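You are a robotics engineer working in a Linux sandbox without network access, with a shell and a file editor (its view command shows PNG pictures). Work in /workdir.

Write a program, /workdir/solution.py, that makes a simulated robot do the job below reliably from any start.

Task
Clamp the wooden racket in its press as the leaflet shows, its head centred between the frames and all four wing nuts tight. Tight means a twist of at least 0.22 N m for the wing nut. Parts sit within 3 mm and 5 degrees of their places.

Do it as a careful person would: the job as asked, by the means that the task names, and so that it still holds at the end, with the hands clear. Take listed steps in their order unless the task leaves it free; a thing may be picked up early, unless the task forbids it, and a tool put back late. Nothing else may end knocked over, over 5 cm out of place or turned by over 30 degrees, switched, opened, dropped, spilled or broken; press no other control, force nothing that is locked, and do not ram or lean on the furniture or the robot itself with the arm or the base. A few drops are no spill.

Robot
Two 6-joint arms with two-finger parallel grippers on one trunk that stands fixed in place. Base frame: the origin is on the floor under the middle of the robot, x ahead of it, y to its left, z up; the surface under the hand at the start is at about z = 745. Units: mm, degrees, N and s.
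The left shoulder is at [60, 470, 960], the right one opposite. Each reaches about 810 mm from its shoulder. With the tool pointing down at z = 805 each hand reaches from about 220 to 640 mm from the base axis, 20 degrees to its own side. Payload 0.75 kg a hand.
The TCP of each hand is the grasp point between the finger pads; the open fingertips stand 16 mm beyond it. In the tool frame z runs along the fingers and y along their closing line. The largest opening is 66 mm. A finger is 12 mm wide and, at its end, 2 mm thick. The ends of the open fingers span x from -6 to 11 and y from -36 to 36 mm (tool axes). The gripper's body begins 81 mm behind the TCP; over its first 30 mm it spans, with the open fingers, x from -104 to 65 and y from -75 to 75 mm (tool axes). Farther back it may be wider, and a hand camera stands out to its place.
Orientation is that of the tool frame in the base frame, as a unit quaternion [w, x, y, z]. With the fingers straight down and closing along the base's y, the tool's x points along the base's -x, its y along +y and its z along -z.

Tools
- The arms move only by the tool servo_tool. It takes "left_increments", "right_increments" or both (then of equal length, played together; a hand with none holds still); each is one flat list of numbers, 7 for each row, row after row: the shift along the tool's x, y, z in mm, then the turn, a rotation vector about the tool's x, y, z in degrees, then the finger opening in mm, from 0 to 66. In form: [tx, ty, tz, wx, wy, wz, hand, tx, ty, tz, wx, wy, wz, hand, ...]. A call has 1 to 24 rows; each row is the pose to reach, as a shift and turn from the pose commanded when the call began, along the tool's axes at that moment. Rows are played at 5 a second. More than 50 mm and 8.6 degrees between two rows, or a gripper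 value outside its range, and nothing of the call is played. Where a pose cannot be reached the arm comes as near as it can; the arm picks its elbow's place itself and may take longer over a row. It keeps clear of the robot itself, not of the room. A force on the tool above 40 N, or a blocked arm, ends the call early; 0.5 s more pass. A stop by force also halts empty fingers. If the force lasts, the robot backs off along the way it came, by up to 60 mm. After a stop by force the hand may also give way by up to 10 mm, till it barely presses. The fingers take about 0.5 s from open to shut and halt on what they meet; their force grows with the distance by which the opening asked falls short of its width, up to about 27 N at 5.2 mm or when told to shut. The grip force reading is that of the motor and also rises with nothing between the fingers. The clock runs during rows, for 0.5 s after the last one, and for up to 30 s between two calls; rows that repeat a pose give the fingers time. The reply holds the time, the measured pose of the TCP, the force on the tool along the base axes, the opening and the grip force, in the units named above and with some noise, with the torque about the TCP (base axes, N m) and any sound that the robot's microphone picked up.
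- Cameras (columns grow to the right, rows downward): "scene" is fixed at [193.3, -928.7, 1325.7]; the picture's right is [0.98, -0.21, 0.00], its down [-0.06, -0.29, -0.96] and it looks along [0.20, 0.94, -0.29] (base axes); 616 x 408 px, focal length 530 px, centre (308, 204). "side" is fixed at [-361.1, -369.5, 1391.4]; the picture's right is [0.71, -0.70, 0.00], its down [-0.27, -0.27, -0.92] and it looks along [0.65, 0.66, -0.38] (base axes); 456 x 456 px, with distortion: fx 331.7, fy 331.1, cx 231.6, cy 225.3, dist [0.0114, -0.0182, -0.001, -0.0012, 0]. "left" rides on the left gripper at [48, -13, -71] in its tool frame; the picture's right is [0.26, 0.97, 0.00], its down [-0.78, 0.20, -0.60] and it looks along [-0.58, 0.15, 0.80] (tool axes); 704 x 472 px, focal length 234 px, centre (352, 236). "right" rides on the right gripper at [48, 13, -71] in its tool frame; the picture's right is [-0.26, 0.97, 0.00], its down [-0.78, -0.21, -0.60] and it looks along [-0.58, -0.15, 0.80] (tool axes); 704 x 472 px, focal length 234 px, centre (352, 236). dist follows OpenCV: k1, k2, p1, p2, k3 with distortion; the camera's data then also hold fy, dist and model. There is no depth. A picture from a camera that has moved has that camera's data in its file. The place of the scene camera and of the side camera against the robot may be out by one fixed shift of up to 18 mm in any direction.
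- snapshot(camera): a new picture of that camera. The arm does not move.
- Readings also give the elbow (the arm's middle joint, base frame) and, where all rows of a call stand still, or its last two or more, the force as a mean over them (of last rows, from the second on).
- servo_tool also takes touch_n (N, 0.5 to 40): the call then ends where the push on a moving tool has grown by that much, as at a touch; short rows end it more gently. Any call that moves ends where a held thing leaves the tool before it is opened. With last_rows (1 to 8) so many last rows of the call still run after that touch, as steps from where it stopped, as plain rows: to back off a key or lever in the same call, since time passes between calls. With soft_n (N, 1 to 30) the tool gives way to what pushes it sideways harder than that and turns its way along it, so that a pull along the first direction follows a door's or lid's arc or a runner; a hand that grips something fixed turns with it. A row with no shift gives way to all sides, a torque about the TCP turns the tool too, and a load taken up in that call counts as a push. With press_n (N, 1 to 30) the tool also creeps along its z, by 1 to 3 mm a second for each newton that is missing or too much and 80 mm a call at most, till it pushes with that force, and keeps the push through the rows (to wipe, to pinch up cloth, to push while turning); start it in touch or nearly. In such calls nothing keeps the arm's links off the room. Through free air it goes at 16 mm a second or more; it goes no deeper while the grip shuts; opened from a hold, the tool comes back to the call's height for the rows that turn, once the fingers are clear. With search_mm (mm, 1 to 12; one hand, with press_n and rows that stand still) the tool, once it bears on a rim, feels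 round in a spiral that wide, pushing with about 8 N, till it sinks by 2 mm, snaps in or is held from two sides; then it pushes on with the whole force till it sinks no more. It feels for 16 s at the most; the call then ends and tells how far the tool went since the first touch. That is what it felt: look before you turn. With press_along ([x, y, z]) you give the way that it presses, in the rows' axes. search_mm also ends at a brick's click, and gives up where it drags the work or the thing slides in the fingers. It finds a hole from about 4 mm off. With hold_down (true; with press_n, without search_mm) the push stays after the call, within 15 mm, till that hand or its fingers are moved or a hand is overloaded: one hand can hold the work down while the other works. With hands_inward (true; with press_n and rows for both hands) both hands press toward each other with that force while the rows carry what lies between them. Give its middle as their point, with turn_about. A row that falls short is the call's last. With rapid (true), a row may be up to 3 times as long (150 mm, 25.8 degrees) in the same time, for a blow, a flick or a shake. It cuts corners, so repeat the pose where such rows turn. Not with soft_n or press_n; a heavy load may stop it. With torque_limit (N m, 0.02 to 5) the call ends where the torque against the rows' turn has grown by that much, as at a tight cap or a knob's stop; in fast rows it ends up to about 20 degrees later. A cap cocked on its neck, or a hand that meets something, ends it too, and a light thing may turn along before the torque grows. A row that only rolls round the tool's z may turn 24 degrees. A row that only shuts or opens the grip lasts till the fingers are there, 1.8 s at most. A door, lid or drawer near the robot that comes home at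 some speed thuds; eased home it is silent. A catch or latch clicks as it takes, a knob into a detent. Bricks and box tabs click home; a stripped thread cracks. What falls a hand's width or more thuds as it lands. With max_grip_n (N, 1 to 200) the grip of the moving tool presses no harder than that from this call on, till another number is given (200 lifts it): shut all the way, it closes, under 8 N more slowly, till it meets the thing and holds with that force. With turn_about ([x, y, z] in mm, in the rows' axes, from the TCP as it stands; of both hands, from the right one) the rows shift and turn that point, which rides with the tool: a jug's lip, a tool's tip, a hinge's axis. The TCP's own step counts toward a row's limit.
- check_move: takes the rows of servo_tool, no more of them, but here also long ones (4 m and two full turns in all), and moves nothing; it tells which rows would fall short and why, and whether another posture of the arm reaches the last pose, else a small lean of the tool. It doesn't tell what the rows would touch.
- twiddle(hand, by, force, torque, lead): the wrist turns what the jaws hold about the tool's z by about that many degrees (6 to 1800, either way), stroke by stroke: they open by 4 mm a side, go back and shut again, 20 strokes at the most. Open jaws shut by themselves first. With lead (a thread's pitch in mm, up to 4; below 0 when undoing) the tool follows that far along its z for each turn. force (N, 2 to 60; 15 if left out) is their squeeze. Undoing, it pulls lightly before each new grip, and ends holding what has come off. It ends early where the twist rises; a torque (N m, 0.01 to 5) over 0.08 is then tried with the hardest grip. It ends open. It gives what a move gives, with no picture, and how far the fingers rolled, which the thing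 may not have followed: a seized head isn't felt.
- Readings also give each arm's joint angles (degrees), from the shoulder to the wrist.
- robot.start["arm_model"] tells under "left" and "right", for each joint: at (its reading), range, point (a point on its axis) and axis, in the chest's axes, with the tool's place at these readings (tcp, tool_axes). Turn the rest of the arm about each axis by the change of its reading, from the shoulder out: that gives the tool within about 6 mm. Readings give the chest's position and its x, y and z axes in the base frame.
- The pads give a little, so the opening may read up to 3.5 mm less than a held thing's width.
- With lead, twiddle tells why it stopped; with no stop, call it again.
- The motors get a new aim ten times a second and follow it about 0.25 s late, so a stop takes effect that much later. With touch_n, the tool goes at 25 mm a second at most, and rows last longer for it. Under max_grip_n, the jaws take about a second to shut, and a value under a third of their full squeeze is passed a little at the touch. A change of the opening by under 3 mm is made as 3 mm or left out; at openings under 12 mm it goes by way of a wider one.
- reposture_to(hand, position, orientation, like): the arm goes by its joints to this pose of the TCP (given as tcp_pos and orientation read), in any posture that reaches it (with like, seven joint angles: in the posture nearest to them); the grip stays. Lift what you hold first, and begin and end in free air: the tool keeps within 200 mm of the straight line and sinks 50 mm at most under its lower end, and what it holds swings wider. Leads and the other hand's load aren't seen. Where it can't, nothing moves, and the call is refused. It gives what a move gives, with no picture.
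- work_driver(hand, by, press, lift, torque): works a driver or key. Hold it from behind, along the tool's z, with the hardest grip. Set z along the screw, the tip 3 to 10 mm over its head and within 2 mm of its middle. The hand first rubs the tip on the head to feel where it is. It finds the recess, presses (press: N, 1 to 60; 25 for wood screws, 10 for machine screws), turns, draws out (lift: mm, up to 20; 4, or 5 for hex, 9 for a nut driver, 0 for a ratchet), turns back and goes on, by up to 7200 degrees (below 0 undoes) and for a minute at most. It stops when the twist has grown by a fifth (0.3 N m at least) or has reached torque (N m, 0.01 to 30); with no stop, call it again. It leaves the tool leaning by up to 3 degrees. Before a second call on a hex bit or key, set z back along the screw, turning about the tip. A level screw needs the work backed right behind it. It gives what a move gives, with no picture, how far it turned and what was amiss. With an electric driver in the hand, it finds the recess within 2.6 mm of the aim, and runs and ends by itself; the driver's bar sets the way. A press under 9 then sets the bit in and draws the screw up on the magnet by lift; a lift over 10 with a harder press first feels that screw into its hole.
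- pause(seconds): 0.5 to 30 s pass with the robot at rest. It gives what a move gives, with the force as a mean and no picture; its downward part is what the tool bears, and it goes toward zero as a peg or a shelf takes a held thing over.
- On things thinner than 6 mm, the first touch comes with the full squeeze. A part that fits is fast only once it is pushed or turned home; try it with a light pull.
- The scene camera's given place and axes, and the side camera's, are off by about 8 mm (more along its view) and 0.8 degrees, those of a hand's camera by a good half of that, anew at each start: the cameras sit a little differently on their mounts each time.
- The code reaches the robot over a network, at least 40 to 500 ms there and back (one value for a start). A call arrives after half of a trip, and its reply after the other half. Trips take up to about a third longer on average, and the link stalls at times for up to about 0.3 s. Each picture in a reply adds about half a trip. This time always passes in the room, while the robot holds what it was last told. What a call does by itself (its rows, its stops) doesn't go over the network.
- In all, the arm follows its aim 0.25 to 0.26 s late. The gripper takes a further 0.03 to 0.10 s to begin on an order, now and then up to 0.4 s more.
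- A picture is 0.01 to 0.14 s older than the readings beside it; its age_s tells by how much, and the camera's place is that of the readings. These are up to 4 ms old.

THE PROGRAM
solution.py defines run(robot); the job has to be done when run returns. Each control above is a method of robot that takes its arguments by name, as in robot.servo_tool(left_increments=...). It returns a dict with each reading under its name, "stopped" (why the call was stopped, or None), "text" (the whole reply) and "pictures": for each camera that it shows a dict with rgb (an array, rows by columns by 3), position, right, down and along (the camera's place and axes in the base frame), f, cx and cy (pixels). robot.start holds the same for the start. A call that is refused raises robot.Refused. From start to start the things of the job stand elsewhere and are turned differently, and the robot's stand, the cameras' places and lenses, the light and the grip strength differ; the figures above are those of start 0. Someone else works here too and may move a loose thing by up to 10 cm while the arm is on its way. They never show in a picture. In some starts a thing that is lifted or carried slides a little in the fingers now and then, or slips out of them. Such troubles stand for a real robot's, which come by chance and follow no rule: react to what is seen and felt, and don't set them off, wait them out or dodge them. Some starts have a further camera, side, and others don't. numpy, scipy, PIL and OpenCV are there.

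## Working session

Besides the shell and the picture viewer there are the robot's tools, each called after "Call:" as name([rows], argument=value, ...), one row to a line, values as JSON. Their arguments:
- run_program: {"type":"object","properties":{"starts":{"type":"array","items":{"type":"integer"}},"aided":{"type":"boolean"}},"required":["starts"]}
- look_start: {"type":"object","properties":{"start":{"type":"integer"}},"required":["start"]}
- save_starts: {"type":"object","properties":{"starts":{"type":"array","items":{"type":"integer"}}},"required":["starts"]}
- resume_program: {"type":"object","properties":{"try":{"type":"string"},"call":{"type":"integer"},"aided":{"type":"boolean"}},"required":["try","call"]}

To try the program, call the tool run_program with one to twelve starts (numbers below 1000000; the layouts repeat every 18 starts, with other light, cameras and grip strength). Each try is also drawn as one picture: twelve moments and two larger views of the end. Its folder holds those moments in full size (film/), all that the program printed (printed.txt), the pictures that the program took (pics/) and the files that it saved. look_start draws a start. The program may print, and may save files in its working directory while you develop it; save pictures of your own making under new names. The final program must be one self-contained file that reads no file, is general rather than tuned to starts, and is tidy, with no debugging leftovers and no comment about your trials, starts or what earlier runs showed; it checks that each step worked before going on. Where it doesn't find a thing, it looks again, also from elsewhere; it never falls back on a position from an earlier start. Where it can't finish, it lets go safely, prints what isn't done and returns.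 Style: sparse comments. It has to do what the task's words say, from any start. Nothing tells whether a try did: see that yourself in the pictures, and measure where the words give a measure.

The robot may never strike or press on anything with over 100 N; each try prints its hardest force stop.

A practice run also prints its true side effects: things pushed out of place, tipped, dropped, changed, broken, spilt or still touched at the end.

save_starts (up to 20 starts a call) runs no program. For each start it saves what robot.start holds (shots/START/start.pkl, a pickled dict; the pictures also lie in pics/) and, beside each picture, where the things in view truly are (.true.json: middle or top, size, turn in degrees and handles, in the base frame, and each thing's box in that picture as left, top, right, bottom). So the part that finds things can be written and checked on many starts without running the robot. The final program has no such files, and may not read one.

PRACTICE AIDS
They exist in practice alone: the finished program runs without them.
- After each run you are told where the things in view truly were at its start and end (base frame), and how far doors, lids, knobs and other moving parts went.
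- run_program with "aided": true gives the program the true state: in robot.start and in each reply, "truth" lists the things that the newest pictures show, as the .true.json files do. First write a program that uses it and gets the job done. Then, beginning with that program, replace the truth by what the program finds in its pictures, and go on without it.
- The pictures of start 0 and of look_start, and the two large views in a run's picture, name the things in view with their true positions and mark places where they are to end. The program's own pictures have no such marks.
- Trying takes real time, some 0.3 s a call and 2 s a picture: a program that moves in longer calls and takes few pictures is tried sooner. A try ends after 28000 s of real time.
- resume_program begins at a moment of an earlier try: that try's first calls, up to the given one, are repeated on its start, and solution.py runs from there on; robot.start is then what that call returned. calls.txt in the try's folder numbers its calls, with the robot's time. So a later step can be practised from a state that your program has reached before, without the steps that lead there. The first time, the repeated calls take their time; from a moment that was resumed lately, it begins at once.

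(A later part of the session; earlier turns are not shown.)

```bash
cd /workdir && sed -n 520,700p src/j_job.py && cat src/dbg.py src/e_bench.py src/f_hand.py
```

```text
            clasp.take()
            clasp.slide(place - bias * [1, 1, 0], racket.z + 1.5)
            clasp.release()
        raise Trouble("the racket's head is not centred")

    def fit_racket(self):
        self.lay_racket()
        self.centre_racket()

    def bar_clasp(self, *poses):
        for lean in range(0, 39, 3):
            clasp = Clasp(self.left, self.bench.top, np.array([0, 0, 21.0]), downward(0, lean), 25.0, 7.0 - lean / 15)
            if clasp.suits(*poses):
                return clasp
        raise Trouble("the top frame is out of reach")

    def lay_top(self):
        left, top, frame = self.left, self.bench.top, self.bench.frame
        self.inspect([frame], [0], 290)
        self.locate(left, top)
        self.inspect([top], [0], 230)
        clasp = self.bar_clasp(top.pose(), frame.pose())
        self.take_up(clasp)
        left.look()  #dbg
        clear = frame.z + Frame.STUD_TOP
        clasp.bring(top.place, clear + 18, 10, free=False)
        clasp.check()
        clasp.bring(frame.place + [0, max(top.place[1] - frame.place[1] - 60, 0), 0], clear + 18)
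        clasp.bring(frame.place, clear + 18)
        left.look()  #dbg
        top.place = clasp.place()
        clasp.check()
        shifts = [(0, 0, 0)] * 2 + [(2.2 * x, 2.2 * y, 0) for x, y, _ in circle(1, 0, 6)] + [(0, 0, 1), (0, 0, -1)]
        for shift in shifts:
            place = frame.place + shift
            left.descend(*clasp.tool(np.r_[place[:2], clear + 4], rot(Z * place[2])), 0.8, 2)
            dbg("top over", clasp.place() - frame.place)  #dbg
            clasp.bring(place, clear - 9, 3, free=False)
            sunk = clear - (left.p - left.R @ clasp.axes.T @ clasp.offset)[2]
            dbg("top", shift, sunk, vec(left.R @ clasp.axes.T))  #dbg
            left.look()  #dbg
            if sunk > 5.5:
                break
        else:
            raise Trouble("the top frame does not go onto the studs")
        top.z = frame.z + STACK - Frame.THICK
        clasp.bring(clasp.place(), top.z + 1, 4, free=False)
        dbg("top down", (left.p - left.R @ clasp.axes.T @ clasp.offset)[2] - top.z, vec(left.R @ clasp.axes.T))  #dbg
        self.in_hand = None
        clasp.release()
        frame.covered, self.bench.racket.cover = True, top

    def fit_top(self):
        top, frame = self.bench.top, self.bench.frame
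        if not frame.covered:
            self.lay_top()
        self.measure_press()
        if norm(top.to_world(Frame.STUDS) - frame.to_world(Frame.STUDS + Z * (top.z - frame.z))).max() > 5:
            raise Trouble("the top frame is not on the studs")

    def shift_press(self, place):
        """Slides the press over the table by the top frame's bar."""
        top, frame = self.bench.top, self.bench.frame
        for _ in range(3):
            way = place - frame.place
            if norm(way[:2]) < 3 and abs(way[2]) < 2:
                return
            clasp = self.bar_clasp(top.pose(), top.pose(top.place + way))
            clasp.take()
            before = top.place.copy()
            clasp.slide(before + way, top.z - 1.5, 1.0, 4)
            clasp.release()
            self.bench.carry_along(before)
            self.slid += top.place - before
            self.measure_press()

    def bring_in_reach(self):
        """Slides the press, if need be, to where the upright hand reaches every stud."""
        frame = self.bench.frame
        studs = flat(frame.to_world(Frame.STUDS) - self.left.shoulder)
        if norm(studs).max() > 578:
            self.shift_press(frame.place + min(self.shifts(), key=lambda s: norm(s) + 12 * max(norm(studs + s).max() - 570, 0)))

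    def slide_back(self):
        self.measure_press()
        if norm(self.slid) > 20:
            self.shift_press(self.bench.frame.place - self.slid)

    def let_go(self):
        """Puts back what is held, opens the hands and raises them."""
        grip, self.in_hand, self.stocked = self.in_hand, None, None
        if grip:
            with suppress(Trouble):
                if grip.arm.grip == 0 and grip.holding():
                    grip.put_back()
            if isinstance(grip, Grip):
                self.lost += [grip.arm.p] + [grip.part.p] * int(norm(flat(grip.arm.p - grip.part.p)) > 90)
        for arm in (self.left, self.right):
            with suppress(Trouble):
                if arm.grip == 0 and arm.opening > 3:
                    low = min(arm.p[2], self.bench.support(arm.tip) + TIP + 6)
                    arm.move(flat(arm.p) + Z * low, step=8, free=False, touch_n=12)
            with suppress(Trouble):
                if arm.grip == 0:
                    arm.fingers(min(arm.opening + 20, WIDE))
                if arm.p[2] < CARRY - 10:
                    above = flat(arm.p) + Z * CARRY
                    arm.move(above, leaned(arm, above, arm.R))

    def attempt(self, step, *arguments, tries=5):
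        for left_over in range(tries - 1, -1, -1):
            try:
                return step(*arguments)
            except Exception as trouble:
                dbg("TROUBLE", step.__name__, trouble if isinstance(trouble, Trouble) else traceback.format_exc())  #dbg
                self.let_go()
                if not left_over:
                    raise

    def check_result(self):
        self.measure_press()
        off, turned = self.off_centre()
        if off > 2.8 or turned > 4:
            raise Trouble(f"the racket's head is {off:.1f} mm and {turned:.1f} degrees off")

    def plan(self):
        """The steps of the job, each with its name."""
        studs, crosswise = range(4), (0, 3, 1, 2)
        return [("finding the parts", self.survey),
                *[("the spacers", self.slip_on, Spacer, k, Frame.THICK) for k in studs],
                ("the racket", self.fit_racket),
                ("the top frame", self.fit_top),
                ("the washers", self.bring_in_reach),
                ("the washers", self.centre_racket, 1.2),
                *[("the washers", self.slip_on, Washer, k, STACK) for k in studs],
                *[("the wing nuts", self.start_nut, k) for k in studs],
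                ("tightening", self.centre_racket, 1.5),
                *[("tightening", self.tighten, k) for k in crosswise * 2],
                ("sliding the press back", self.slide_back),
                ("the last check", self.check_result)]

    def withdraw(self):
        for arm in (self.left, self.right):
            try:
                park(arm)
            except Trouble as trouble:
                print(f"The {arm.side} hand is not parked: {trouble}.")


def run(robot):
    robot = Counting(robot)  #dbg
    job = Job(robot)
    job = dbg_resume(job, robot)  #dbg
    steps = job.plan()
    for index, (_, step, *arguments) in enumerate(steps):
        if index < job.done: continue  #dbg
        try:
            job.attempt(step, *arguments)
        except Exception as trouble:
            print(f"Gave up, as {trouble}. Not done: {', '.join(dict.fromkeys(name for name, *_ in steps[index:]))}.")
            checkpoint(job, "fail")  #dbg
            break
        job.done = index + 1; checkpoint(job, "%d %s" % (index, step.__name__)); dbg_save()  #dbg
        if job.done == STOP: break  #dbg
    job.withdraw()
    dbg_save()  #dbg


import pickle, os, time, traceback
np.set_printoptions(precision=2, suppress=True, linewidth=220)
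LOG = []
VERBOSE = True
CALLS = [0]
def fmt(a):
    if isinstance(a, (float, np.floating)): return "%.2f" % a
    if isinstance(a, (list, tuple)): return "(" + " ".join(fmt(b) for b in a) + ")"
    return str(a)
def dbg(*a):
    if not os.getcwd().startswith("/workdir/runs"):
        return print(*[fmt(x) for x in a]) if VERBOSE else None
    with open("dbg.txt", "a") as f: print("[%d]" % CALLS[0], *[fmt(x) for x in a], file=f)
def dbg_call(arm, batch, before):
    LOG.append(dict(kind="call", n=CALLS[0], side=arm.side, cmd=batch[-1], q=arm.q, p=arm.p, R=arm.R, rows=len(batch), lag=arm.lag.copy(),
                    reply={k: v for k, v in arm.reply.items() if k not in ("pictures", "text") and (k.startswith(arm.side) or k in ("clock", "stopped"))}))
def dbg_learn(arm, way, surprise):
    full = np.zeros(6); full[way != 0] = surprise
    LOG[-1].update(way=way, surprise=full, miss=-arm.chain.jacobian(arm.q) @ full)
def dbg_shot(shot):
    shot.n = CALLS[0]
    LOG.append(dict(kind="shot", n=CALLS[0], side=shot.arm.side, d={k: v for k, v in shot.__dict__.items() if k not in ("arm", "rgb", "clear")},
                    errors=shot.arm.errors.copy(), cast=shot.arm.cast, mounts=list(shot.arm.mounts)))
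TRUTH = {}
EXTRA = {}
def dbg_rel(b):
    f = b.frame; R = rot(Z * f.place[2]); out = ["REL", f.place, "racket", (b.racket.place - f.place) @ R]
    if f.covered: out += ["top", (b.top.place - f.place) @ R]
    if "wooden racket" in TRUTH and "studded press frame" in TRUTH:
        c = lambda n: flat(TRUTH[n]["centre"]) - flat(TRUTH["studded press frame"]["centre"])
        out += ["TRUE", ((c("wooden racket") + rot(Z * b.racket.place[2]) @ Y * 204.7) @ R)[:2]]
        if f.covered and "top press frame" in TRUTH: out += [(c("top press frame") @ R)[:2]]
    dbg(*out)
def dbg_save():
    pickle.dump(LOG, open("log.pkl", "wb"))
class Counting:
    def __init__(self, robot): self.robot, self.start, self.Refused = robot, robot.start, robot.Refused
    def __getattr__(self, name):
        def call(**k):
            CALLS[0] += 1
            r = getattr(self.robot, name)(**k)
            for t in r.get("truth") or []: TRUTH[t["name"]] = t
            for line in r["text"].split("\n"):
                if not line.startswith(("left", "right", "clock", "chest", "taken")): dbg("TEXT", name, line[:300])
            return r
        return call
def checkpoint(job, name=""):
    robot = job.robot
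    job.robot = job.left.robot = job.right.robot = None
    for arm in (job.left, job.right): arm.reply = {k: v for k, v in arm.reply.items() if k != "pictures"}
    import io
    class P(pickle.Pickler):
        def persistent_id(self, o):
            if isinstance(o, type) and o.__module__ == Arm.__module__: return o.__name__
    with open("state_%d.pkl" % CALLS[0], "wb") as f: P(f).dump(job)
    job.robot = job.left.robot = job.right.robot = robot
    dbg("CHECKPOINT", name, "clock", max(job.left.reply["clock"], job.right.reply["clock"]), "cpu", time.process_time())
def restore(robot, path):
    class U(pickle.Unpickler):
        def persistent_load(self, name): return globals()[name]
    job = U(open(path, "rb")).load()
    job.robot = job.left.robot = job.right.robot = robot
    CALLS[0] = int(path.split("_")[-1][:-4])
    return job
RESUME, STOP = None, None
def dbg_resume(job, robot):
    job.done = 0
    return restore(robot, RESUME) if RESUME else job


# Blocks of the gripper: distance behind the fingertips, span along x, half width.
GRIPPER = [(84, -32, 48, 78), (80, 30, 64, 32), (118, -108, -30, 28)]


def room(cloud, p, R, opening, width):
    """The least gap between the gripper and the points or the table, as it shuts from `opening` to `width`."""
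    x, y, z = ((cloud - p) @ R).T
    up = TIP - z
    fingers = np.max([-up, -1.3 - 0.37 * up - x, x - 8.3 - 0.17 * up,
                      np.abs(y) - opening / 2 - 2 - 0.5 * up, width / 2 - 1 - np.abs(y)], 0)
    blocks = [np.max([start - up, low - x, x - high, np.abs(y) - half], 0) for start, low, high, half in GRIPPER]
    lowest = min(R[2] @ [side, 0, TIP - start] for start, *sides, _ in GRIPPER for side in sides)
    return min(np.min([fingers] + blocks, initial=6.0), p[2] + lowest - TABLE - 3)


class Bench:
    """What lies where on the table."""
    STAND = np.concatenate([box(1, 800, z) + 175 * X for z in (770, 800, 835)])

    def __init__(self):
        self.board, self.frame, self.top, self.racket = Board(), Frame(), TopFrame(), Racket()
        self.loose = []

    def flats(self):
        return [thing for thing in (self.board, self.frame, self.top, self.racket) if thing.place is not None]

    def support(self, p):
        """Height of the surface that a fitting would lie on here."""
        levels = [(thing.z, thing.level(thing.to_local(p))) for thing in self.flats()]
        return max([TABLE] + [z + level for z, level in levels if level])

    def obstacles(self, floor, but=None):
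        cloud = np.concatenate([thing.to_world(thing.skyline()) for thing in self.flats() if thing is not but]
                               + [part.points() for part in self.loose if part is not but] + [self.STAND])
        return cloud[cloud[:, 2] > floor + 2]

    def stud(self, k, z=Frame.STUD_TOP):
        return self.frame.to_world(Frame.STUDS[k] + Z * z)

    def carry_along(self, before):
        """The top frame has moved from `before`, and with it what lies under it."""
        for thing in (self.frame, self.racket):
            thing.place = thing.place + self.top.place - before

    def study(self, kind, shot, p, reach):
        """The fitting of that kind near `p` that best explains a picture."""
        def fit(level, R, near, reach):
            part = kind(near, R)
            part.p = shot.ground(shot.project(near), level + part.depth())
            part = part.fitted(shot, reach)
            part.score -= kind.seldom_tipped * part.tilt / 90 + 0.15 * (self.support(part.p) != level)
            return part.score, level, part
        levels = {self.support(p + 9 * heading(a) * r) for a in range(0, 360, 60) for r in (0.5, 1.2)}
        _, level, best = max((fit(level, R, p, reach) for level in levels for R in kind.attitudes), key=lambda f: f[0])
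        for turn in (8, 4) if kind is Nut or best.tilt > 10 else ():
            others = [fit(level, rot(Z * way * turn) @ best.R, best.p, 2)[2] for way in (1, -1)]
            best = max([best] + others, key=lambda part: part.score)
        return best

    def scan(self, shots):
        """Brings the list of loose fittings up to date with what several pictures agree on."""
        def witnesses(p):
            return [shot for shot in shots if norm(p - shot.c) < 350 and unit(shot.c - p)[2] > 0.66
                    and shot.sees(shot.project(p + circle(14, 0, 8))).all()]
        found = []
        for kind in (Spacer, Nut, Washer):
            for shot in shots:
                for p in kind.glimpses(shot):
                    settled = [part for part in found if norm(flat(part.p - p)) < 10 and part.score > 1.4 * part.sure]
                    if shot in witnesses(p) and self.may_lie(p) and not settled:
                        part = self.study(kind, shot, p, 8)
                        others = [part.fitted(other, 2.5).score - kind.seldom_tipped * part.tilt / 90
                                  for other in witnesses(part.p) if other is not shot]
                        part.score = np.mean([part.score] + others) - 0.1 * (not others)
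                        found.append(part)
        self.loose = [part for part in self.loose if not witnesses(part.p)]
        self.rest = found  #dbg
        for part in sorted(found, key=lambda part: part.sure - part.score):
            if part.score > part.sure and all(norm(flat(part.p - other.p)) > max(14, 0.3 * (part.span + other.span))
                                              for other in self.loose):
                self.loose.append(part)
        dbg("scan", *[f"{p.name[:3]}{np.round(p.p).astype(int)}/{p.tilt:.0f}:{p.score:.2f}" for p in self.loose])  #dbg

    def may_lie(self, p):
        """Whether what shows here can be a loose fitting, not a stud or the racket's handle."""
        x, y, _ = self.racket.to_local(p)
        handle = abs(x) < 26 and -560 < y < -340
        studs = norm(flat(self.frame.to_world(Frame.STUDS) - p)).min() < 16
        return p[0] > 190 and p[1] > self.board.place[1] - 190 and not handle and not studs

    def spots(self, part, left, right):
        """Free places for a fitting: first where both hands can get at it, then, if it lies tipped, on the felt."""
        if isinstance(part, Washer):
            others = [other.p for other in self.loose if other is not part] + [np.zeros(3)]
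            spots = [self.board.to_world([0, y, Board.RAIL]) for y in range(84, -1, -14)]
            return [p for p in spots if norm(flat(p - others)).min() > 36]
        cloud = self.obstacles(TABLE, part)

        def rated(places):
            for p in places:
                p = flat(p) + Z * self.support(p)
                if p[0] > self.board.place[0] - 75 and all(self.support(q) == p[2] for q in p + circle(22, 0, 8)):
                    space = norm(flat(cloud[cloud[:, 2] > p[2] + 2] - p)).min()
                    far = max(norm(flat(p - left.shoulder)), norm(flat(p - right.shoulder)) - 25)
                    if space > 30:
                        yield max(far, 545) - 2 * min(space, 48) + 0.01 * far, p

        def best(places, count):
            return [p for _, p in sorted(rated(places), key=lambda spot: spot[0])[:count]]
        between = [np.array([x, y, 0.0]) for x in range(260, 401, 15) for y in range(-75, 121, 15)]
        felt = [self.board.to_world([x, y, 0]) for x in (-55, 55) for y in range(-80, 81, 40)]
        return best(between, 8) + best(felt, 5 * (part.tilt > 10))


class Grip:
    """A way to hold a fitting: `offset` is its middle in the tool frame."""

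    def __init__(self, arm, part, floor, yaw, lean):
        contact, self.width, bite, _ = part.pinch()
        self.arm, self.part, self.yaw, self.lean = arm, part, yaw, lean
        self.opening = self.width + 20
        self.R = downward(yaw, lean)
        self.flush = contact[2] - floor < 3 or isinstance(part, Nut) and part.tilt > 10
        if self.flush:
            self.p = flat(contact) + Z * floor - self.R @ [PAD_X + 4.8 * np.clip(lean / 20, -1, 1), 0, TIP]
        else:
            lowest = floor + 1.2 + 4.8 * abs(np.sin(np.radians(lean)))
            self.p = contact - self.R @ [part.pad_x, 0, TIP - min(bite, (lowest - contact[2]) / self.R[2, 2])]
        self.offset, self.axes = (part.p - self.p) @ self.R, self.R.T @ part.R

    def held(self, p, R):
        return type(self.part)(p + R @ self.offset, R @ self.axes)

    def holding(self):
        return -4.0 < self.arm.opening - self.width < 1.5

    def tool(self, p, R):
        """Where the TCP is when the fitting's middle is at `p`."""
        return p - R @ self.offset

    def come_down(self):
        if self.flush:
            self.arm.alight(self.p, self.R)
        else:
            self.arm.descend(self.p, self.R, 1.5, 1.3)
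        if self.arm.p[2] > self.p[2] + 5:
            raise Trouble(f"something is in the way of the {self.part.name}")

    def check(self, shot):
        """Finds how the fitting sits in the fingers now."""
        if not self.holding():
            raise Trouble(f"the {self.part.name} is not in the fingers")
        p, R = shot.tool()
        fits = []
        for pivot in self.part.pivots:
            expected = self.held(p, R)
            expected.R = rot(R[:, 1] * pivot) @ expected.R
            seen = expected.fitted(shot, 6, unit(expected.p - shot.c), R[:, 0])
            fits.append((seen.score - 0.08 * bool(pivot), pivot, seen.p))
        score, pivot, seen = max(fits, key=lambda fit: fit[0])
        dbg("held", self.part.name, self.arm.opening, np.array([f[0] for f in fits]), (seen - p) @ R - self.offset)  #dbg
        if score > 0.15:
            self.offset = (seen - p) @ R * [1, 0, 1]
            if abs(pivot) > 20:
                raise Trouble(f"the {self.part.name} has turned in the fingers")

    def put(self, p, R):
        """Sets the fitting down with its middle at `p`."""
        arm = self.arm
        travel(arm, self.tool(p, R) + 25 * Z, R, CARRY)
        arm.descend(self.tool(p, R), R, 1.5, 1.5, free=False)
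        arm.fingers(self.width + 12)
        arm.go(arm.p + 40 * Z)

    def put_back(self):
        self.put(self.part.p, self.R)


def grips(bench, arm, part, leans):
    """Grips that the arm can make without touching anything else, the easiest first."""
    floor = bench.support(part.p)
    floor -= (Board.RAIL - Board.TOP) * (floor == TABLE + Board.RAIL)
    cloud = bench.obstacles(floor, part)
    cloud = cloud[norm(flat(cloud - part.p)) < 260]
    options = []
    for yaw in part.pinch()[3]:
        for lean in leans:
            grip = Grip(arm, part, floor, yaw, lean)
            gap, grip.opening = max((room(cloud, grip.p, grip.R, opening, grip.width) + (opening - grip.opening) / 8, opening)
                                    for opening in (grip.opening, grip.opening - 11))
            aside = abs(wrap(yaw - outward(arm, part.p)))
            if gap > -1.5:
                options.append((abs(lean) - 5 * min(gap, 4) + 0.03 * aside, grip))
    return (grip for _, grip in sorted(options, key=lambda option: option[0]) if arm.reaches(grip.p, grip.R))


def stance(bench, grip, p, lean, yaw, above=40, stretch=590):
    """Tool axes, with a heading near `yaw`, to bring a held fitting's middle to `p`."""
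    cloud = bench.obstacles(p[2] - grip.part.height / 2 - 8 * isinstance(grip.part, Washer), grip.part)
    cloud = cloud[norm(flat(cloud - p)) > 3]
    for turn in sorted(range(-165, 181, 15), key=abs):
        R = downward(yaw + turn, lean)
        at = grip.tool(p, R)
        if grip.arm.reaches(at, R, above, stretch) and room(cloud, at, R, grip.width + 12, grip.width) > 1.5:
            return R
    return None


class Clasp:
    """A hold on a flat thing: `offset` and `axes` are the tool's pose in the thing's own frame."""

    def __init__(self, arm, thing, contact, axes, width, bite):
        self.arm, self.thing, self.axes, self.width = arm, thing, axes, width
        self.offset = contact - axes @ [PAD_X, 0, TIP - bite]
        self.origin, self.clear = (thing.place, thing.z), TABLE + 72

    def tool(self, p, R):
        return p + R @ self.offset, R @ self.axes

    def suits(self, *poses):
        return all(self.arm.reaches(*self.tool(*pose), 70) for pose in poses)

    def place(self):
        """Where the thing is by the arm's own reckoning."""
        R = self.arm.R @ self.axes.T
        return np.r_[(self.arm.p - R @ self.offset)[:2], bearing(R[:, 0])]

    def holding(self):
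        return -3.0 < self.arm.opening - self.width < 2.0

    def check(self):
        if not self.holding():
            raise Trouble(f"the {self.thing.name} is not in the fingers")

    def take(self):
        arm, (p, R) = self.arm, self.tool(*self.thing.pose())
        arm.grip = self.width + 22
        travel(arm, p + 30 * Z, R)
        arm.descend(p, R, 1.2, 1.2)
        if arm.p[2] > p[2] + 3:
            raise Trouble(f"something is in the way of the {self.thing.name}")
        slip, across = self.thing.to_local(arm.p) - self.offset, self.axes[:, 1]
        arm.fingers(0, 3)
        self.offset = self.offset + slip - across * (slip @ across)
        dbg("clasp", self.thing.name, slip, arm.opening, self.place() - self.thing.place)  #dbg
        self.check()

    def bring(self, place, z, step=20.0, **options):
        self.arm.go(*self.tool(np.r_[place[:2], z], rot(Z * place[2])), step, **options)

    def slide(self, place, z, within=0.7, tries=5):
        """Pushes the thing along to `place`, aiming beyond it by what the arm falls short."""
        aim = np.array(place, float)
        for _ in range(tries):
            self.bring(aim, z, 8, free=False)
            miss = place - self.place()
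            dbg("slide", miss)  #dbg
            if norm(miss[:2]) < within and abs(miss[2]) < 1:
                break
            aim += 0.7 * np.clip(miss, -8, 8)

    def release(self):
        self.thing.place = self.place()
        self.arm.fingers(self.width + 22)
        self.arm.go(self.arm.p + 45 * Z)

    def put_back(self):
        place, self.thing.z = self.origin
        self.bring(self.place(), self.clear, 10, free=False)
        self.bring(place, self.clear)
        self.bring(place, self.thing.z + 1, 8, free=False)
        self.release()
```

```bash
cd /workdir && cat src/a_core.py src/d_survey.py
```

```text
"""Clamps a racket in its press: spacers, racket, top frame, washers, wing nuts."""
import copy
from contextlib import suppress

import cv2
import numpy as np
from scipy.ndimage import gaussian_filter1d
from scipy.spatial import cKDTree
from scipy.spatial.transform import Rotation

cv2.setNumThreads(1)

X, Y, Z = np.eye(3)
DOWN = np.diag([-1.0, 1.0, -1.0])
TABLE = 745.0
TIP = 16.0
PAD_X = 3.5
WIDE = 66.0


class Trouble(Exception):
    """A step that did not work out."""


def rot(vector):
    return cv2.Rodrigues(np.radians(np.asarray(vector, float)))[0]


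def vec(matrix):
    return Rotation.from_matrix(matrix).as_rotvec(degrees=True)


def norm(v):
    return np.linalg.norm(v, axis=-1)


def unit(v):
    v = np.asarray(v, float)
    return v / (norm(v)[..., None] + 1e-12)


def heading(degrees):
    return rot(Z * degrees)[:, 0]


def bearing(v):
    return np.degrees(np.arctan2(v[1], v[0]))


def wrap(degrees, period=360.0):
    return (degrees + period / 2) % period - period / 2


def flat(v):
    return np.asarray(v, float) * [1, 1, 0]


def downward(yaw, lean=0.0):
    """Tool axes with the camera facing `yaw` and the fingers leaning that way by `lean`."""
    return rot(Z * yaw) @ rot(-Y * lean) @ DOWN


def refine(residuals, x, sigma, scale, rounds=4, centre=0.0):
    """Robust Gauss-Newton with a Gaussian prior; gives the estimate and its spread."""
    x, sigma = np.array(x, float), np.asarray(sigma, float)
    for _ in range(rounds):
        r = residuals(x)
        jac = np.stack([(residuals(x + d) - r) * 1e3 for d in np.eye(len(x)) * 1e-3], 1)
        weighted = jac / (1 + (r / scale) ** 2)[:, None]
        info = weighted.T @ jac + np.diag(sigma ** -2.0)
        x -= np.linalg.solve(info, weighted.T @ r + (x - centre) / sigma ** 2)
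    return x, np.sqrt(np.diag(np.linalg.inv(info)))


class Chain:
    """Kinematics of one arm, from the model that the robot gives."""
    USED = [0, 1, 3, 4, 5, 6]

    def __init__(self, model, chest, chest_axes):
        self.home = np.array(model["at"])[self.USED]
        self.low, self.high = np.array(model["range"])[self.USED].T
        self.axes = unit(np.array(model["axis"])[self.USED] @ chest_axes)
        self.points = np.array(model["point"])[self.USED] @ chest_axes + chest
        self.tcp = np.array(model["tcp"]) @ chest_axes + chest
        self.tool = Rotation.from_matrix((np.array(model["tool_axes"]) @ chest_axes).T).as_matrix()

    def moved(self, shift, turn):
        """The same arm with its base shifted, and turned about the shoulder."""
        other, pivot = copy.copy(self), self.points[1]
        other.points, other.tcp = ((p - pivot) @ turn.T + pivot + shift for p in (self.points, self.tcp))
        other.axes, other.tool = self.axes @ turn.T, turn @ self.tool
        return other

    def links(self, q):
        axes, points, turn, shift = [], [], np.eye(3), np.zeros(3)
        for axis, point, angle in zip(self.axes, self.points, q - self.home):
            axes.append(turn @ axis)
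            points.append(turn @ point + shift)
            turn = turn @ rot(axis * angle)
            shift = points[-1] - turn @ point
        return np.array(axes), np.array(points), turn @ self.tcp + shift, turn @ self.tool

    def pose(self, q):
        return self.links(q)[2:]

    def jacobian(self, q):
        axes, points, p, _ = self.links(q)
        return np.vstack([np.radians(np.cross(axes, p - points)).T, axes.T])

    def solve(self, p, R, q):
        """Joint angles for a pose, from the seed `q`; None if it is out of reach."""
        for _ in range(30):
            axes, points, at, turn = self.links(q)
            miss = np.r_[p - at, vec(R @ turn.T)]
            if norm(miss) < 0.01:
                return q
            jac = np.vstack([np.radians(np.cross(axes, at - points)).T, axes.T])
            step = np.linalg.solve(jac.T @ jac + 1e-3 * np.eye(6), jac.T @ miss)
            q = q + step * min(1.0, 25 / np.abs(step).max())
        return None

    def loads(self, q):
        """Rough gravity moment on each joint."""
        axes, points, p, R = self.links(q)
        masses = np.array([(points[1] + points[2]) / 2, (points[2] + points[4]) / 2, p - 110 * R[:, 2]])
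        return np.array([np.cross(masses[first:] - point, -Z).sum(0) @ axis
                         for first, axis, point in zip((0, 0, 1, 2, 2, 2), axes, points)]) / 100


class Arm:
    """One arm in true coordinates. Its moves allow for its calibration, sag and joint friction.

    `errors` holds joint offsets, joint give under load, the camera's shift and turn, the base's shift and turn.
    """
    FRICTION = np.array([0.13, 0.22, 0.2, 0.12, 0.18, 0.15])
    LOADED_FRICTION = np.array([0, 0.06, 0.035, 0, 0, 0])
    SLIGHT = np.array([0.025, 0.035, 0.04, 0.07, 0.07, 0.25])

    def __init__(self, robot, side):
        start = robot.start
        self.robot, self.side = robot, side
        self.chain = Chain(start["arm_model"][side], np.array(start["chest position"]), np.array(start["chest axes"]))
        self.reply = start
        self.correct(np.zeros(24))
        self.mounts = []
        self.cast = None
        self.grip = WIDE
        self.lag = np.r_[0, -0.11, -0.1, np.zeros(9), np.ones(6)]
        self.doubt = np.diag(np.r_[np.zeros(6), 0, 0.03, 0.06, 0.3, 0.3, 0, [0.05] * 6, [0.2] * 6] ** 2)
        self.resync()

    def correct(self, errors):
        self.errors = errors
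        self.true = self.chain.moved(errors[18:21], rot(errors[21:24]))
        self.shoulder = self.true.points[1]
        self.read(self.reply)

    def read(self, reply):
        self.reply = reply
        w, x, y, z = self.reading("orientation")
        self.told = self.reading("tcp_pos"), Rotation.from_quat([x, y, z, w]).as_matrix()
        rough = self.reading("joint angles")[Chain.USED]
        exact = self.chain.solve(*self.told, rough)
        self.q = exact if exact is not None and np.abs(exact - rough).max() < 1 else rough
        self.p, self.R = self.true.pose(self.q + self.bend(self.q))

    def reading(self, name):
        return np.array(self.reply[f"{self.side}_{name}"], float)

    @property
    def opening(self):
        return float(self.reading("opening"))

    @property
    def tip(self):
        return self.p + self.R @ [PAD_X, 0, TIP]

    def bend(self, q):
        return self.errors[:6] + self.errors[6:12] * self.chain.loads(q)

    def joints(self, p, R, seed=None):
        """True joint angles for a pose, or None if it is not comfortably within reach."""
        chain = self.true
        wrist = p - 200 * R[:, 2]
        if not 230 < norm(wrist - self.shoulder) < 601:
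            return None
        if seed is None:
            seed = np.array([0.0, 35, 80, 0, 65, 0])
            seed[0] = chain.home[0] + wrap(bearing(wrist - self.shoulder)
                                           - bearing(chain.points[4] - self.shoulder)) * chain.axes[0][2]
            seed[5] = vec(chain.pose(seed)[1].T @ R)[2] * np.sign(chain.axes[5] @ chain.tool[:, 2])
        q = chain.solve(p, R, seed)
        if q is None or (q < chain.low + 8).any() or (q > chain.high - 8).any() or q[4] < 12:
            return None
        return q

    def reaches(self, p, R, above=40, stretch=593):
        """Whether it can work at a pose, with room to come from above and to turn the wrist."""
        q = self.joints(p, R) if norm(p - 200 * R[:, 2] - self.shoulder) < stretch else None
        return q is not None and abs(q[5]) < 150 and q[4] > 20 and self.joints(p + Z * above, R, q) is not None

    def play(self, commands, **options):
        """Sends rows of commanded joint angles, as increments of the tool's pose."""
        for first in range(0, len(commands), 24):
            before, origin = (self.q, self.command), self.chain.pose(self.command)
            batch = commands[first:first + 24]
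            rows = []
            for command in batch:
                p, R = self.chain.pose(command)
                rows += [*(p - origin[0]) @ origin[1], *vec(origin[1].T @ R), self.grip]
            try:
                self.read(self.robot.servo_tool(**{f"{self.side}_increments": [float(v) for v in rows]}, **options))
            except self.robot.Refused as refusal:
                raise Trouble(f"a move was refused ({refusal})")
            dbg_call(self, batch, before)  #dbg
            if self.reply["stopped"] or "press_n" in options or "soft_n" in options:
                self.resync()
                return self.reply["stopped"]
            self.command = batch[-1]
        return None

    def trailing(self, q, way):
        """How the terms of `lag` (sag, drift, friction) make each joint trail its command."""
        loads = self.chain.loads(q)
        return np.c_[np.diag(loads), np.eye(6), np.diag(way * (self.FRICTION + self.LOADED_FRICTION * np.abs(loads)))]

    def resync(self):
        """Where the robot has set the command itself, it is only known to be near the arm."""
        self.command, self.pivot = self.q + self.trailing(self.q, 0) @ self.lag, self.told[0]
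        self.doubt[:6], self.doubt[:, :6] = 0, 0
        self.doubt[:6, :6] = np.diag(np.array([2.5, 2.5, 4, 0.8, 0.6, 0.4]) ** 2)

    def follow(self, path, hold=1, free=True, **options):
        """Runs through true joint angles, leading each joint by its sag and friction."""
        commands, command, at, start, way = [], self.command, self.q, self.q, np.zeros(6)
        for true in path:
            q = true - self.bend(true)
            moving = np.abs(q - at) > self.SLIGHT
            way, at = np.where(moving, np.sign(q - at), way), np.where(moving, q, at)
            command = np.where(moving, q + self.trailing(q, way) @ self.lag, command)
            commands.append(command)
        stopped = self.play(commands + commands[-1:] * hold, **options)
        drift = np.r_[[0.12] * 3, [0.012] * 3, np.zeros(6), [0.012] * 6, [0.005] * 6]
        self.doubt += np.diag((drift * (1 + 0.08 * norm((self.q - start)[1:5]))) ** 2)
        if free and hold and not stopped and way.any():
            self.learn(way)
        return stopped

    def learn(self, way):
        """Kalman update of the commanded pose and of `lag` from how far the joints trail."""
        lever = np.eye(6)
        lever[:3, 3:] = np.radians(np.cross(np.eye(3), self.told[0] - self.pivot)).T
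        slip = np.linalg.solve(self.chain.jacobian(self.command), lever)
        trailing, moved = self.trailing(self.q, way), way != 0
        h = np.c_[-slip, trailing][moved]
        noise = np.array([0.12, 0.2, 0.3, 0.15, 0.25, 0.15])[moved]
        gain = self.doubt @ h.T @ np.linalg.inv(h @ self.doubt @ h.T + np.diag(noise ** 2))
        surprise = (self.command - self.q - trailing @ self.lag)[moved]
        dbg_learn(self, way, surprise)  #dbg
        change = gain @ surprise
        self.command, self.lag = self.command + slip @ change[:6], self.lag + change[6:]
        self.doubt = self.doubt - gain @ h @ self.doubt

    def line(self, p, R, step):
        """Joint angles along a straight line of the TCP; the wrist turns the way its joints allow."""
        here = self.q + self.bend(self.q)
        near = norm(vec(R @ self.R.T)) < 40
        goal = self.joints(p, R, here) if near else None
        goal = self.joints(p, R) if goal is None else goal
        if goal is None:
            raise Trouble(f"the {self.side} hand cannot reach {np.round(p)}")
        turns = [self.true.pose(here + (goal - here) * t)[1] for t in np.linspace(0, 1, 9)]
        turn = max(norm(vec(a @ b.T)) for a, b in zip(turns, turns[1:])) * 8
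        count = int(np.ceil(max(norm(p - self.p) / step, turn / 6.5, 1e-3)))
        shares = np.arange(1, count + 1) / count
        shares = np.r_[shares[0] * 0.4, shares[:-1], 1 - shares[0] * np.array([0.3, 0.1, 0])]
        path = []
        for t in shares:
            between = here + (goal - here) * t
            q = self.true.solve(self.p + (p - self.p) * t, self.true.pose(between)[1], between)
            path.append(between if q is None else q)
        return path

    def move(self, p, R=None, step=36.0, **options):
        return self.follow(self.line(np.asarray(p, float), self.R if R is None else R, step), **options)

    def go(self, p, R=None, step=36.0, **options):
        stopped = self.move(p, R, step, **options)
        if stopped:
            raise Trouble(f"the {self.side} arm was stopped: {stopped}")

    def descend(self, p, R, within=1.0, height=1.3, tries=3, free=True):
        """Comes down to a pose, again from a little above while it misses."""
        for above in (11, 5, 5, 5, 5)[:tries]:
            self.go(p + Z * above, R)
            self.go(p, R, 4, free=free)
            if norm(flat(self.p - p)) < within and abs(self.p[2] - p[2]) < height:
                break

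    def alight(self, p, R):
        """Comes down near a pose until the fingertips bear lightly on what is below."""
        for _ in range(3):
            self.descend(p + 6 * Z, R, 1.0, 2.5)
            idle = self.reading("force")[2]
            for lower in (0, 1.2, 2.4):
                self.go(p - lower * Z, R, 3, free=False)
                push, short = self.reading("force")[2] - idle, self.p[2] - p[2] + lower
                dbg("alight", lower, short, push, idle)  #dbg
                if push + short > 2.5:
                    break
            if short < 2.5:
                return
            p = p + Z * (short - lower - 1)

    def roll(self, degrees, step=23.0, **options):
        """Turns the last joint alone, clockwise as the hand sees it."""
        way = np.r_[np.zeros(5), np.sign(self.chain.axes[5] @ self.chain.tool[:, 2])]
        angles = np.linspace(0, degrees, int(np.ceil(abs(degrees) / step)) + 1)[1:]
        return self.play([self.command + way * angle for angle in [*angles, degrees]], **options)

    def nudge(self, shift):
        self.play([self.command + np.linalg.solve(self.chain.jacobian(self.command), np.r_[shift, 0, 0, 0])] * 2)

    @property
    def twist(self):
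        """The torque that the hand exerts clockwise about its axis."""
        return -self.reading("ft_torque") @ self.told[1][:, 2]

    def fingers(self, opening, hold=1, **options):
        self.grip = float(opening)
        self.play([self.command] * (1 + hold), **options)
        return self.opening

    def look(self):
        shot = Shot(self, self.robot.snapshot(camera=self.side)["pictures"][self.side])
        dbg_shot(shot)  #dbg
        return shot


SAFE = 860.0
CARRY = 838.0
DROP = 9.0
STACK = 30.7
SEAT = STACK + Washer.height
CLEAR = 48.0
TIGHT = 0.33
LEANS = (-42, -36, -30, -24, -16, -8, 0, 8, 18, 30, 38, 46)


def outward(arm, p):
    return bearing(p - arm.shoulder)


def leaned(arm, p, R, limit=36):
    """The given tool axes, leaned away from the shoulder as little as reach demands."""
    axis = np.cross(unit(flat(p - arm.shoulder)), Z)
    for lean in range(0, limit + 1, 4):
        if arm.joints(p, rot(axis * lean) @ R) is not None:
            return rot(axis * lean) @ R
    return R


def travel(arm, p, R, height=SAFE, step=36.0):
    """Up, across and down."""
    p = np.asarray(p, float)
    if norm(flat(p - arm.p)) > 40 or norm(vec(R @ arm.R.T)) > 25:
        if arm.p[2] < height - 8:
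            above = flat(arm.p) + Z * height
            arm.go(above, leaned(arm, above, arm.R), step, hold=0)
        if p[2] < height - 8:
            above = flat(p) + Z * height
            arm.go(above, leaned(arm, above, R), step, hold=0)
    arm.go(p, R, step)


def park(arm):
    side = np.sign(arm.shoulder[1])
    travel(arm, [330, side * 400, 980], downward(0))


def view(arm, target, yaw, distance, lean=0.0, roll=0.0):
    """Takes a picture with the target clear of the fingers; None if the arm cannot get there."""
    eye = np.array([48, -13 * np.sign(arm.shoulder[1]), -71])
    axis = np.cross(unit(flat(target - arm.shoulder)), Z)
    for extra in range(0, 45, 5):
        R = rot(axis * extra) @ downward(yaw, lean) @ rot(X * roll)
        p = target - R @ (eye + distance * unit([-0.27, -eye[1] / 200, 1]))
        if p[0] > 215 and p[2] > TABLE + 55 and arm.joints(p, R) is not None:
            travel(arm, p, R)
            return arm.look()
    return None


def sight(arm, thing, shot, yaws):
    """Places a thing from one picture of a calibrated arm; tells whether it shows there."""
    known = thing.place
    for place in thing.candidates([shot], yaws):
        thing.place = place
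        if thing.track([shot], (14, 8, 4, 3), (15, 15, 5)) and thing.confirmed(shot):
            return True
    thing.place = known
    return False


def teach(arm, thing, first, place):
    """Calibrates an arm on views of a thing; gives the views if they agree."""
    thing.place = place
    arm.correct(np.zeros(24))
    middle = thing.pose()[0]
    ahead = outward(arm, middle)
    shots = [first]
    for yaw, distance, lean, roll, opening in ((0, 290, 0, 0, 66), (70, 270, -8, 8, 66), (35, 230, 10, -12, 44),
                                               (-35, 300, 14, 10, 30), (-75, 260, -6, -8, 66), (0, 220, -10, 0, 66)):
        arm.grip = opening
        shot = view(arm, middle, ahead + yaw, distance, lean, roll)
        shots += [shot] if shot else []
    views = [(shot, thing) for shot in shots]
    calibrate(arm, [], shots, (16, 9, 5))
    for count in range(1, len(views) + 1):
        calibrate(arm, views[:count], shots[:4], (22, 12, 6) if count < 4 else (10, 5))
    scores = calibrate(arm, views, shots)
    dbg("teach", arm.side, thing.place, arm.errors, np.array(scores))  #dbg
    agree = len(views) > 4 and np.median(scores[:len(views)]) > 0.7 and np.median(scores[len(views):]) > 0.7
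    return views if agree and thing.confirmed(shots[1]) else None


def acquaint(arm, thing, spots, yaws):
    """Looks over the table from one spot after another, and calibrates the arm on the thing once it shows."""
    for x, y, yaw in spots:
        arm.grip = WIDE
        arm.correct(np.zeros(24))
        travel(arm, [x, y, 1000], downward(yaw))
        shot = arm.look()
        for place in thing.candidates([shot], yaws):
            thing.place = place
            views = thing.confirmed(shot) and teach(arm, thing, shot, place)
            if views:
                return views
    raise Trouble(f"the {thing.name} was not found")


def tie(arm, seen, place):
    """Shifts and turns an arm's coordinates so that what it saw at `seen` lies at `place`."""
    turn, errors = rot(Z * (place[2] - seen[2])), arm.errors.copy()
    errors[18:20] += (flat(place - arm.shoulder) - turn @ flat(seen - arm.shoulder))[:2]
    errors[21:24] = vec(turn @ rot(errors[21:24]))
    arm.correct(errors)
```

```bash
cd /workdir && cat src/c_parts.py && cat ed.py g.sh d.sh nl.py
```

```text
def ramp(value, low, high):
    return np.clip((value - low) / (high - low), 0, 1)


def circle(radius, z, count=20):
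    return np.array([radius * heading(a) + z * Z for a in np.arange(count) * 360 / count])


def prism(cap, through):
    """Faces of a prism, each with its outward normal."""
    centre, other = cap.mean(0) + through / 2, cap + through
    faces = [cap, other] + [np.array([cap[i - 1], cap[i], other[i], other[i - 1]]) for i in range(len(cap))]
    normals = [unit(np.cross(f[1] - f[0], f[2] - f[1])) for f in faces]
    return [(f, n * np.sign(n @ (f.mean(0) - centre))) for f, n in zip(faces, normals)]


def compare(rgb, clear, likeness, drawings):
    """How well each drawing of a part fits at every shift, by its colour and by its edges."""
    logs = np.log(rgb + 10)
    like = likeness(rgb + 4).astype(np.float32)
    slope = cv2.Scharr(logs, -1, 1, 0) + 1j * cv2.Scharr(logs, -1, 0, 1)
    grain = (slope ** 2).sum(-1) / ((np.abs(slope) ** 2).sum(-1) + 10)

    def spread(image, weights):
        return cv2.matchTemplate(np.float32(image * clear), np.float32(weights), cv2.TM_CCORR)

    def mean(weights, total=None):
        total = spread(like, weights) if total is None else total
        return total / np.maximum(spread(1, weights), 0.5 * weights.sum() + 1e-3)

    for shade, own, around in drawings:
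        slope = cv2.Scharr(shade, -1, 1, 0) + 1j * cv2.Scharr(shade, -1, 0, 1)
        line = slope ** 2
        edges = mean(np.abs(line), spread(grain.real, line.real) + spread(grain.imag, line.imag))
        yield 0.5 * (mean(own) - mean(around)) + 0.5 * edges


def summit(scores):
    """The highest score and its place, to a fraction of a cell."""
    i, j = np.unravel_index(scores[1:-1, 1:-1].argmax(), np.subtract(scores.shape, 2))
    near = scores[i:i + 3, j:j + 3]
    shifts = [np.clip(0.5 * (a - c) / min(a - 2 * b + c, -1e-6), -1, 1) for a, b, c in (near[1], near[:, 1])]
    return near[1, 1], np.array([j + 1, i + 1]) + shifts


class Part:
    """A fitting. `p` is the middle of its height on its axis, the third column of `R` that axis."""
    shiny = True
    score = 0.0
    pad_x = PAD_X
    pivots = (0, -20, 20, -40, 40, 65)
    lying = 90

    def __init__(self, p, R=np.eye(3)):
        self.p, self.R = np.asarray(p, float), R

    @property
    def tilt(self):
        return np.degrees(np.arccos(np.clip(self.R[2, 2], -1, 1)))

    def points(self):
        return np.concatenate([face for face, _ in self.faces]) @ self.R.T + self.p

    def depth(self):
        """How far it reaches below its middle."""
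        return self.p[2] - self.points()[:, 2].min()

    def pinch(self):
        """The point to take it by, its width there, how far the fingertips pass it, and the camera's headings."""
        if self.tilt < 10:
            return self.p, self.width, 3.5 + (self.height < 5), np.arange(0, 360, 15.0)
        return self.p + self.R[:, 2] * self.height / 4, self.width, 3.5, bearing(self.R[:, 2]) + np.array([0, 180])

    def draw(self, shot, corner, size):
        """Its shading in a window of a picture, where its own colour shows, and its surroundings."""
        fine = 3
        canvas = np.zeros((size * fine, size * fine, 3), np.float32)
        shown = []
        for index, (face, normal) in enumerate(self.faces):
            face, normal = face @ self.R.T + self.p, self.R @ normal
            if normal @ (shot.c - face[0]) > 0:
                shown.append((norm(face.mean(0) - shot.c), index, face, normal))
        for _, index, face, normal in sorted(shown, key=lambda entry: -entry[0]):
            top = normal[2] > 0.4
            layers = [(face, (1 if top or not self.shiny else 0.6, top or not self.shiny, 1))]
            if index < 2:
                layers.append((face.mean(0) + (face - face.mean(0)) * self.bore / self.width, (0.5, 0, 1)))
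            for outline, colour in layers:
                uv = (shot.project(outline) - corner + 0.5) * fine - 0.5
                cv2.fillConvexPoly(canvas, np.int32(np.round(uv * 16)), [float(v) for v in colour], shift=4)
        band = int(2.5 * fine * shot.f / norm(self.p - shot.c)) * 2 + 3
        canvas[..., 2] = cv2.dilate(canvas[..., 2], cv2.getStructuringElement(cv2.MORPH_ELLIPSE, (band, band))) - canvas[..., 2]
        return cv2.split(cv2.resize(canvas, (size, size), interpolation=cv2.INTER_AREA))

    def fitted(self, shot, reach, normal=Z, along=None):
        """This part, slid in the plane with that normal (and near a line `along`) to where it shows best."""
        middle = shot.project(self.p)
        scale = shot.f / max((self.p - shot.c) @ shot.C[:, 2], 20)
        half = int(np.abs(shot.project(self.points()) - middle).max() + 3 * scale + 3)
        slack = int(reach * scale) + 2
        if half > 110 or (middle < 0).any() or (middle > shot.size).any():
            return type(self)(self.p, self.R)
        corner = np.round(middle) - half
        window = np.dstack(np.meshgrid(*[np.arange(-slack, 2 * half + slack + 1.0)] * 2)) + corner
        scores, = compare(shot.sample(shot.rgb, window), shot.sees(window), self.likeness,
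                          [self.draw(shot, corner, 2 * half + 1)])
        if along is not None:
            across = unit(shot.project(self.p + along) - middle) @ [[0, 1], [-1, 0]]
            aside = np.dstack(np.meshgrid(*[np.arange(-slack, slack + 1.0)] * 2)) @ across / scale
            scores = scores - np.maximum(np.abs(aside) - 1.2, 0)
        score, at = summit(scores)
        ray = shot.C @ np.r_[(middle + at - slack - shot.centre) / shot.f, 1]
        part = type(self)(shot.c + ray * ((self.p - shot.c) @ normal) / (ray @ normal), self.R)
        part.score = float(score) - 0.3 * (1 - shot.sees(shot.project(part.points())).mean()) * (shot.opening > 26)
        return part

    def sighted(self, shots):
        """Where the lines of sight cross, trusting their bearings most; None if they don't."""
        rows, sides = [Z / 3], [self.p[2] / 3]
        fits = [self.fitted(shot, 8) for shot in shots]
        for shot, seen in zip(shots, fits):
            dbg(self.name, seen.p - self.p, seen.score)  #dbg
            if seen.score < 0.6 * self.sure:
                return None
            across = unit(np.cross(Z, seen.p - shot.c))
            trust = 1.2 * max(seen.score / max(fit.score for fit in fits), 0.7) ** 3
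            for row in (4 * across, trust * np.cross(unit(seen.p - shot.c), across)):
                rows.append(row)
                sides.append(row @ seen.p)
        p, (misfit,), *_ = np.linalg.lstsq(rows, sides, rcond=None)
        dbg("sighted", p - self.p, misfit)  #dbg
        return p if misfit < 9 else None

    @classmethod
    def glimpses(cls, shot, count=8):
        """Places where a picture shows something like this part."""
        cell = 1.25
        middle = shot.ground(shot.centre - [0, 90], TABLE)
        grid = np.dstack([*np.meshgrid(*[np.arange(-200, 201) * cell] * 2), np.full((401, 401), 14.0)]) + middle
        uv = shot.project(grid)
        radius = norm(np.dstack(np.meshgrid(*[np.arange(-14, 15) * cell] * 2)))
        disc = np.float32(ramp(radius, cls.blob + 0.7, cls.blob - 0.7))
        around = np.float32((radius > cls.span / 2 * 0.9 + 1) & (radius < cls.span / 2 + 5))
        scores, = compare(shot.sample(shot.rgb, uv), shot.sees(uv), cls.likeness, [(disc, disc, around)])
        grid, places = grid[14:-14, 14:-14], []
        while len(places) < count and scores.max() > 0.15:
            places.append(grid[np.unravel_index(scores.argmax(), scores.shape)])
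            scores[norm(grid - places[-1]) < cls.span * 0.7] = 0
        return places


class Spacer(Part):
    name, width, span, height, bore, blob, sure, shiny = "spacer", 18.0, 18.0, 9.5, 8.0, 9.5, 0.47, False
    faces = prism(circle(9, -4.75), 9.5 * Z)
    seldom_tipped, pivots = 0.09, (0,)
    attitudes = [np.eye(3)] + [rot(Z * yaw) @ rot(Y * tilt) for tilt, last in ((42, 360), (90, 180)) for yaw in range(0, last, 30)]

    @staticmethod
    def likeness(rgb):
        return ramp(rgb.max(-1), 125, 65) * ramp(redness(rgb), -0.22, -0.12) * ramp(warmth(rgb), 0.5, 0.3)


class Washer(Part):
    name, width, span, height, bore, blob, sure = "washer", 22.0, 22.0, 3.0, 7.8, 11.0, 0.44
    faces = prism(circle(11, -1.5), 3 * Z)
    seldom_tipped = 0.15
    attitudes = [np.eye(3)] + [rot(Z * yaw) @ rot(Y * 28) for yaw in range(0, 360, 45)]

    @staticmethod
    def likeness(rgb):
        grey = ramp(redness(rgb), -0.22, -0.12) * ramp(warmth(rgb), 0.35, 0.2) * ramp(rgb.max(-1), 12, 24)
        return grey * (0.7 + 0.3 * ramp(np.abs(rgb[..., 1] - 165), 30, 60))


class Nut(Part):
    """Its wings lie along its x axis. It stands, lies level on its hub, or lies tipped onto its wings."""
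    name, width, span, height, bore, blob, sure, pad_x = "wing nut", 14.0, 36.0, 20.0, 7.4, 9.0, 0.28, 0.5
    seldom_tipped, lying = 0.03, 115
    WING = np.array([[6, -7.5], [12, -5], [17, 1], [18, 6], [15.5, 10], [11, 9], [7.5, 3], [6, -1]])
    faces = prism(circle(7, -10), 9 * Z)
    for sign in (1, -1):
        faces = faces + prism(np.insert(WING * [sign, 1], 1, -1.8, 1), 3.6 * Y)
    attitudes = [rot(Z * yaw) @ rot(X * tilt) for tilt, last in ((0, 180), (90, 360), (115, 360)) for yaw in range(0, last, 20)]

    def pinch(self):
        """Upright it is taken by the hub, lying by the tips of its wings."""
        if self.tilt < 10:
            return self.p - 5.5 * Z, self.width, 2.3, bearing(self.R[:, 0]) + np.array([0, 180])
        return self.p + 5.5 * self.R[:, 2], self.span, 7.0, bearing(self.R[:, 2]) + np.array([0, 180])

    def turned(self, shot, reach):
        """This upright nut with its wings as a picture shows them."""
        best = self
        for turns in (range(0, 180, 15), (-8, 0, 8), (-4, 0, 4)):
            best = max((Nut(best.p, rot(Z * turn) @ best.R).fitted(shot, reach) for turn in turns), key=lambda nut: nut.score)
        return best

    @staticmethod
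    def likeness(rgb):
        return ramp(np.log(rgb[..., 1] / rgb[..., 2]), 0.55, 0.85) * ramp(redness(rgb), 0.02, 0.14)


class Stud(Part):
    """The threaded end of a stud, with `p` at its very top."""
    name, width, bore, sure, shiny = "stud", 5.2, 0.0, 0.4, False
    faces = prism(circle(2.7, -0.6, 12), -14.4 * Z)

    @staticmethod
    def likeness(rgb):
        return ramp(warmth(rgb), 0.55, 0.3) * (ramp(rgb.max(-1), 185, 130) + ramp(rgb.min(-1), 195, 225))
def sub(path,old,new,count=1):
    s=open(path).read()
    assert old in s,(path,old[:60])
    open(path,'w').write(s.replace(old,new,count))
def between(path,a,b,new):
    s=open(path).read(); i=s.index(a); j=s.index(b,i)
    open(path,'w').write(s[:i]+new+s[j:])
A,B,P,D,E,F,J=['/workdir/src/'+n+'.py' for n in ('a_core','b_shot','c_parts','d_survey','e_bench','f_hand','j_job')]
g () { sed 's/  */ /g;s/\[ /[/g;s/ \]/]/g' runs/$1*_start$2/dbg.txt | awk -v a=$3 -v b=$4 '{n=substr($1,2)+0} n>=a&&n<=b' | grep -E "${5:-.}" | grep -vE "${6:-^$}" | cut -c1-${W:-130}; }
#!/bin/bash
# d.sh run [pattern] [exclude]
for f in /workdir/runs/$1*/dbg.txt; do echo "== $f" | cut -d/ -f4; sed 's/  */ /g;s/\[ /[/g;s/ \]/]/g' $f | grep -E "${2:-.}" | grep -vE "${3:-^$}" | cut -c1-${W:-200} | tail -${N:-400}; done
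import re,sys,glob,numpy as np
for f in sorted(glob.glob(f'/workdir/runs/{sys.argv[1]}*/dbg.txt')):
    print('==',f.split('/')[3]); cur=''; tag=''
    for l in open(f):
        l=re.sub(r' +',' ',l.strip()).replace('[ ','[').replace(' ]',']'); n,_,l=l.partition(' ')
        A=lambda k:np.array(re.findall(r'\[(.*?)\]',l)[k].split(),float)
        if l.startswith('TRIAL'): tag='F'+l.split()[-1]; continue
        if len(sys.argv)>2 and l.startswith('close') and sys.argv[2] not in l: cur=''; continue
        if l.startswith('close'):
            t=l.split('] ')[-1].split(); cur='%s%s %s t%d %s%s'%(n,tag,l[6:8],float(t[0]),t[3][0],t[5])
        elif not cur and not l.startswith('TROUBLE'): continue
        elif l.startswith('alight'): cur+=' a%.0f/%.0f'%tuple(map(float,l.split()[2:4]))
        elif l.startswith('shut'): cur+=' sh%s %s'%(','.join('%.0f'%v for v in A(0)),l.split()[-1][:4])
        elif l.startswith('restage'): cur+=' ->r%.0f'%float(l.split()[-2])
        elif l.startswith('staged'): print(cur,'= %.0fmm'%np.hypot(*A(0)[:2]),'t'+l.split()[-2].split('.')[0]); cur=''
        elif l.startswith('TROUBLE'): print(cur,'XX',l.split(' ',2)[2][-45:]); cur=''
```

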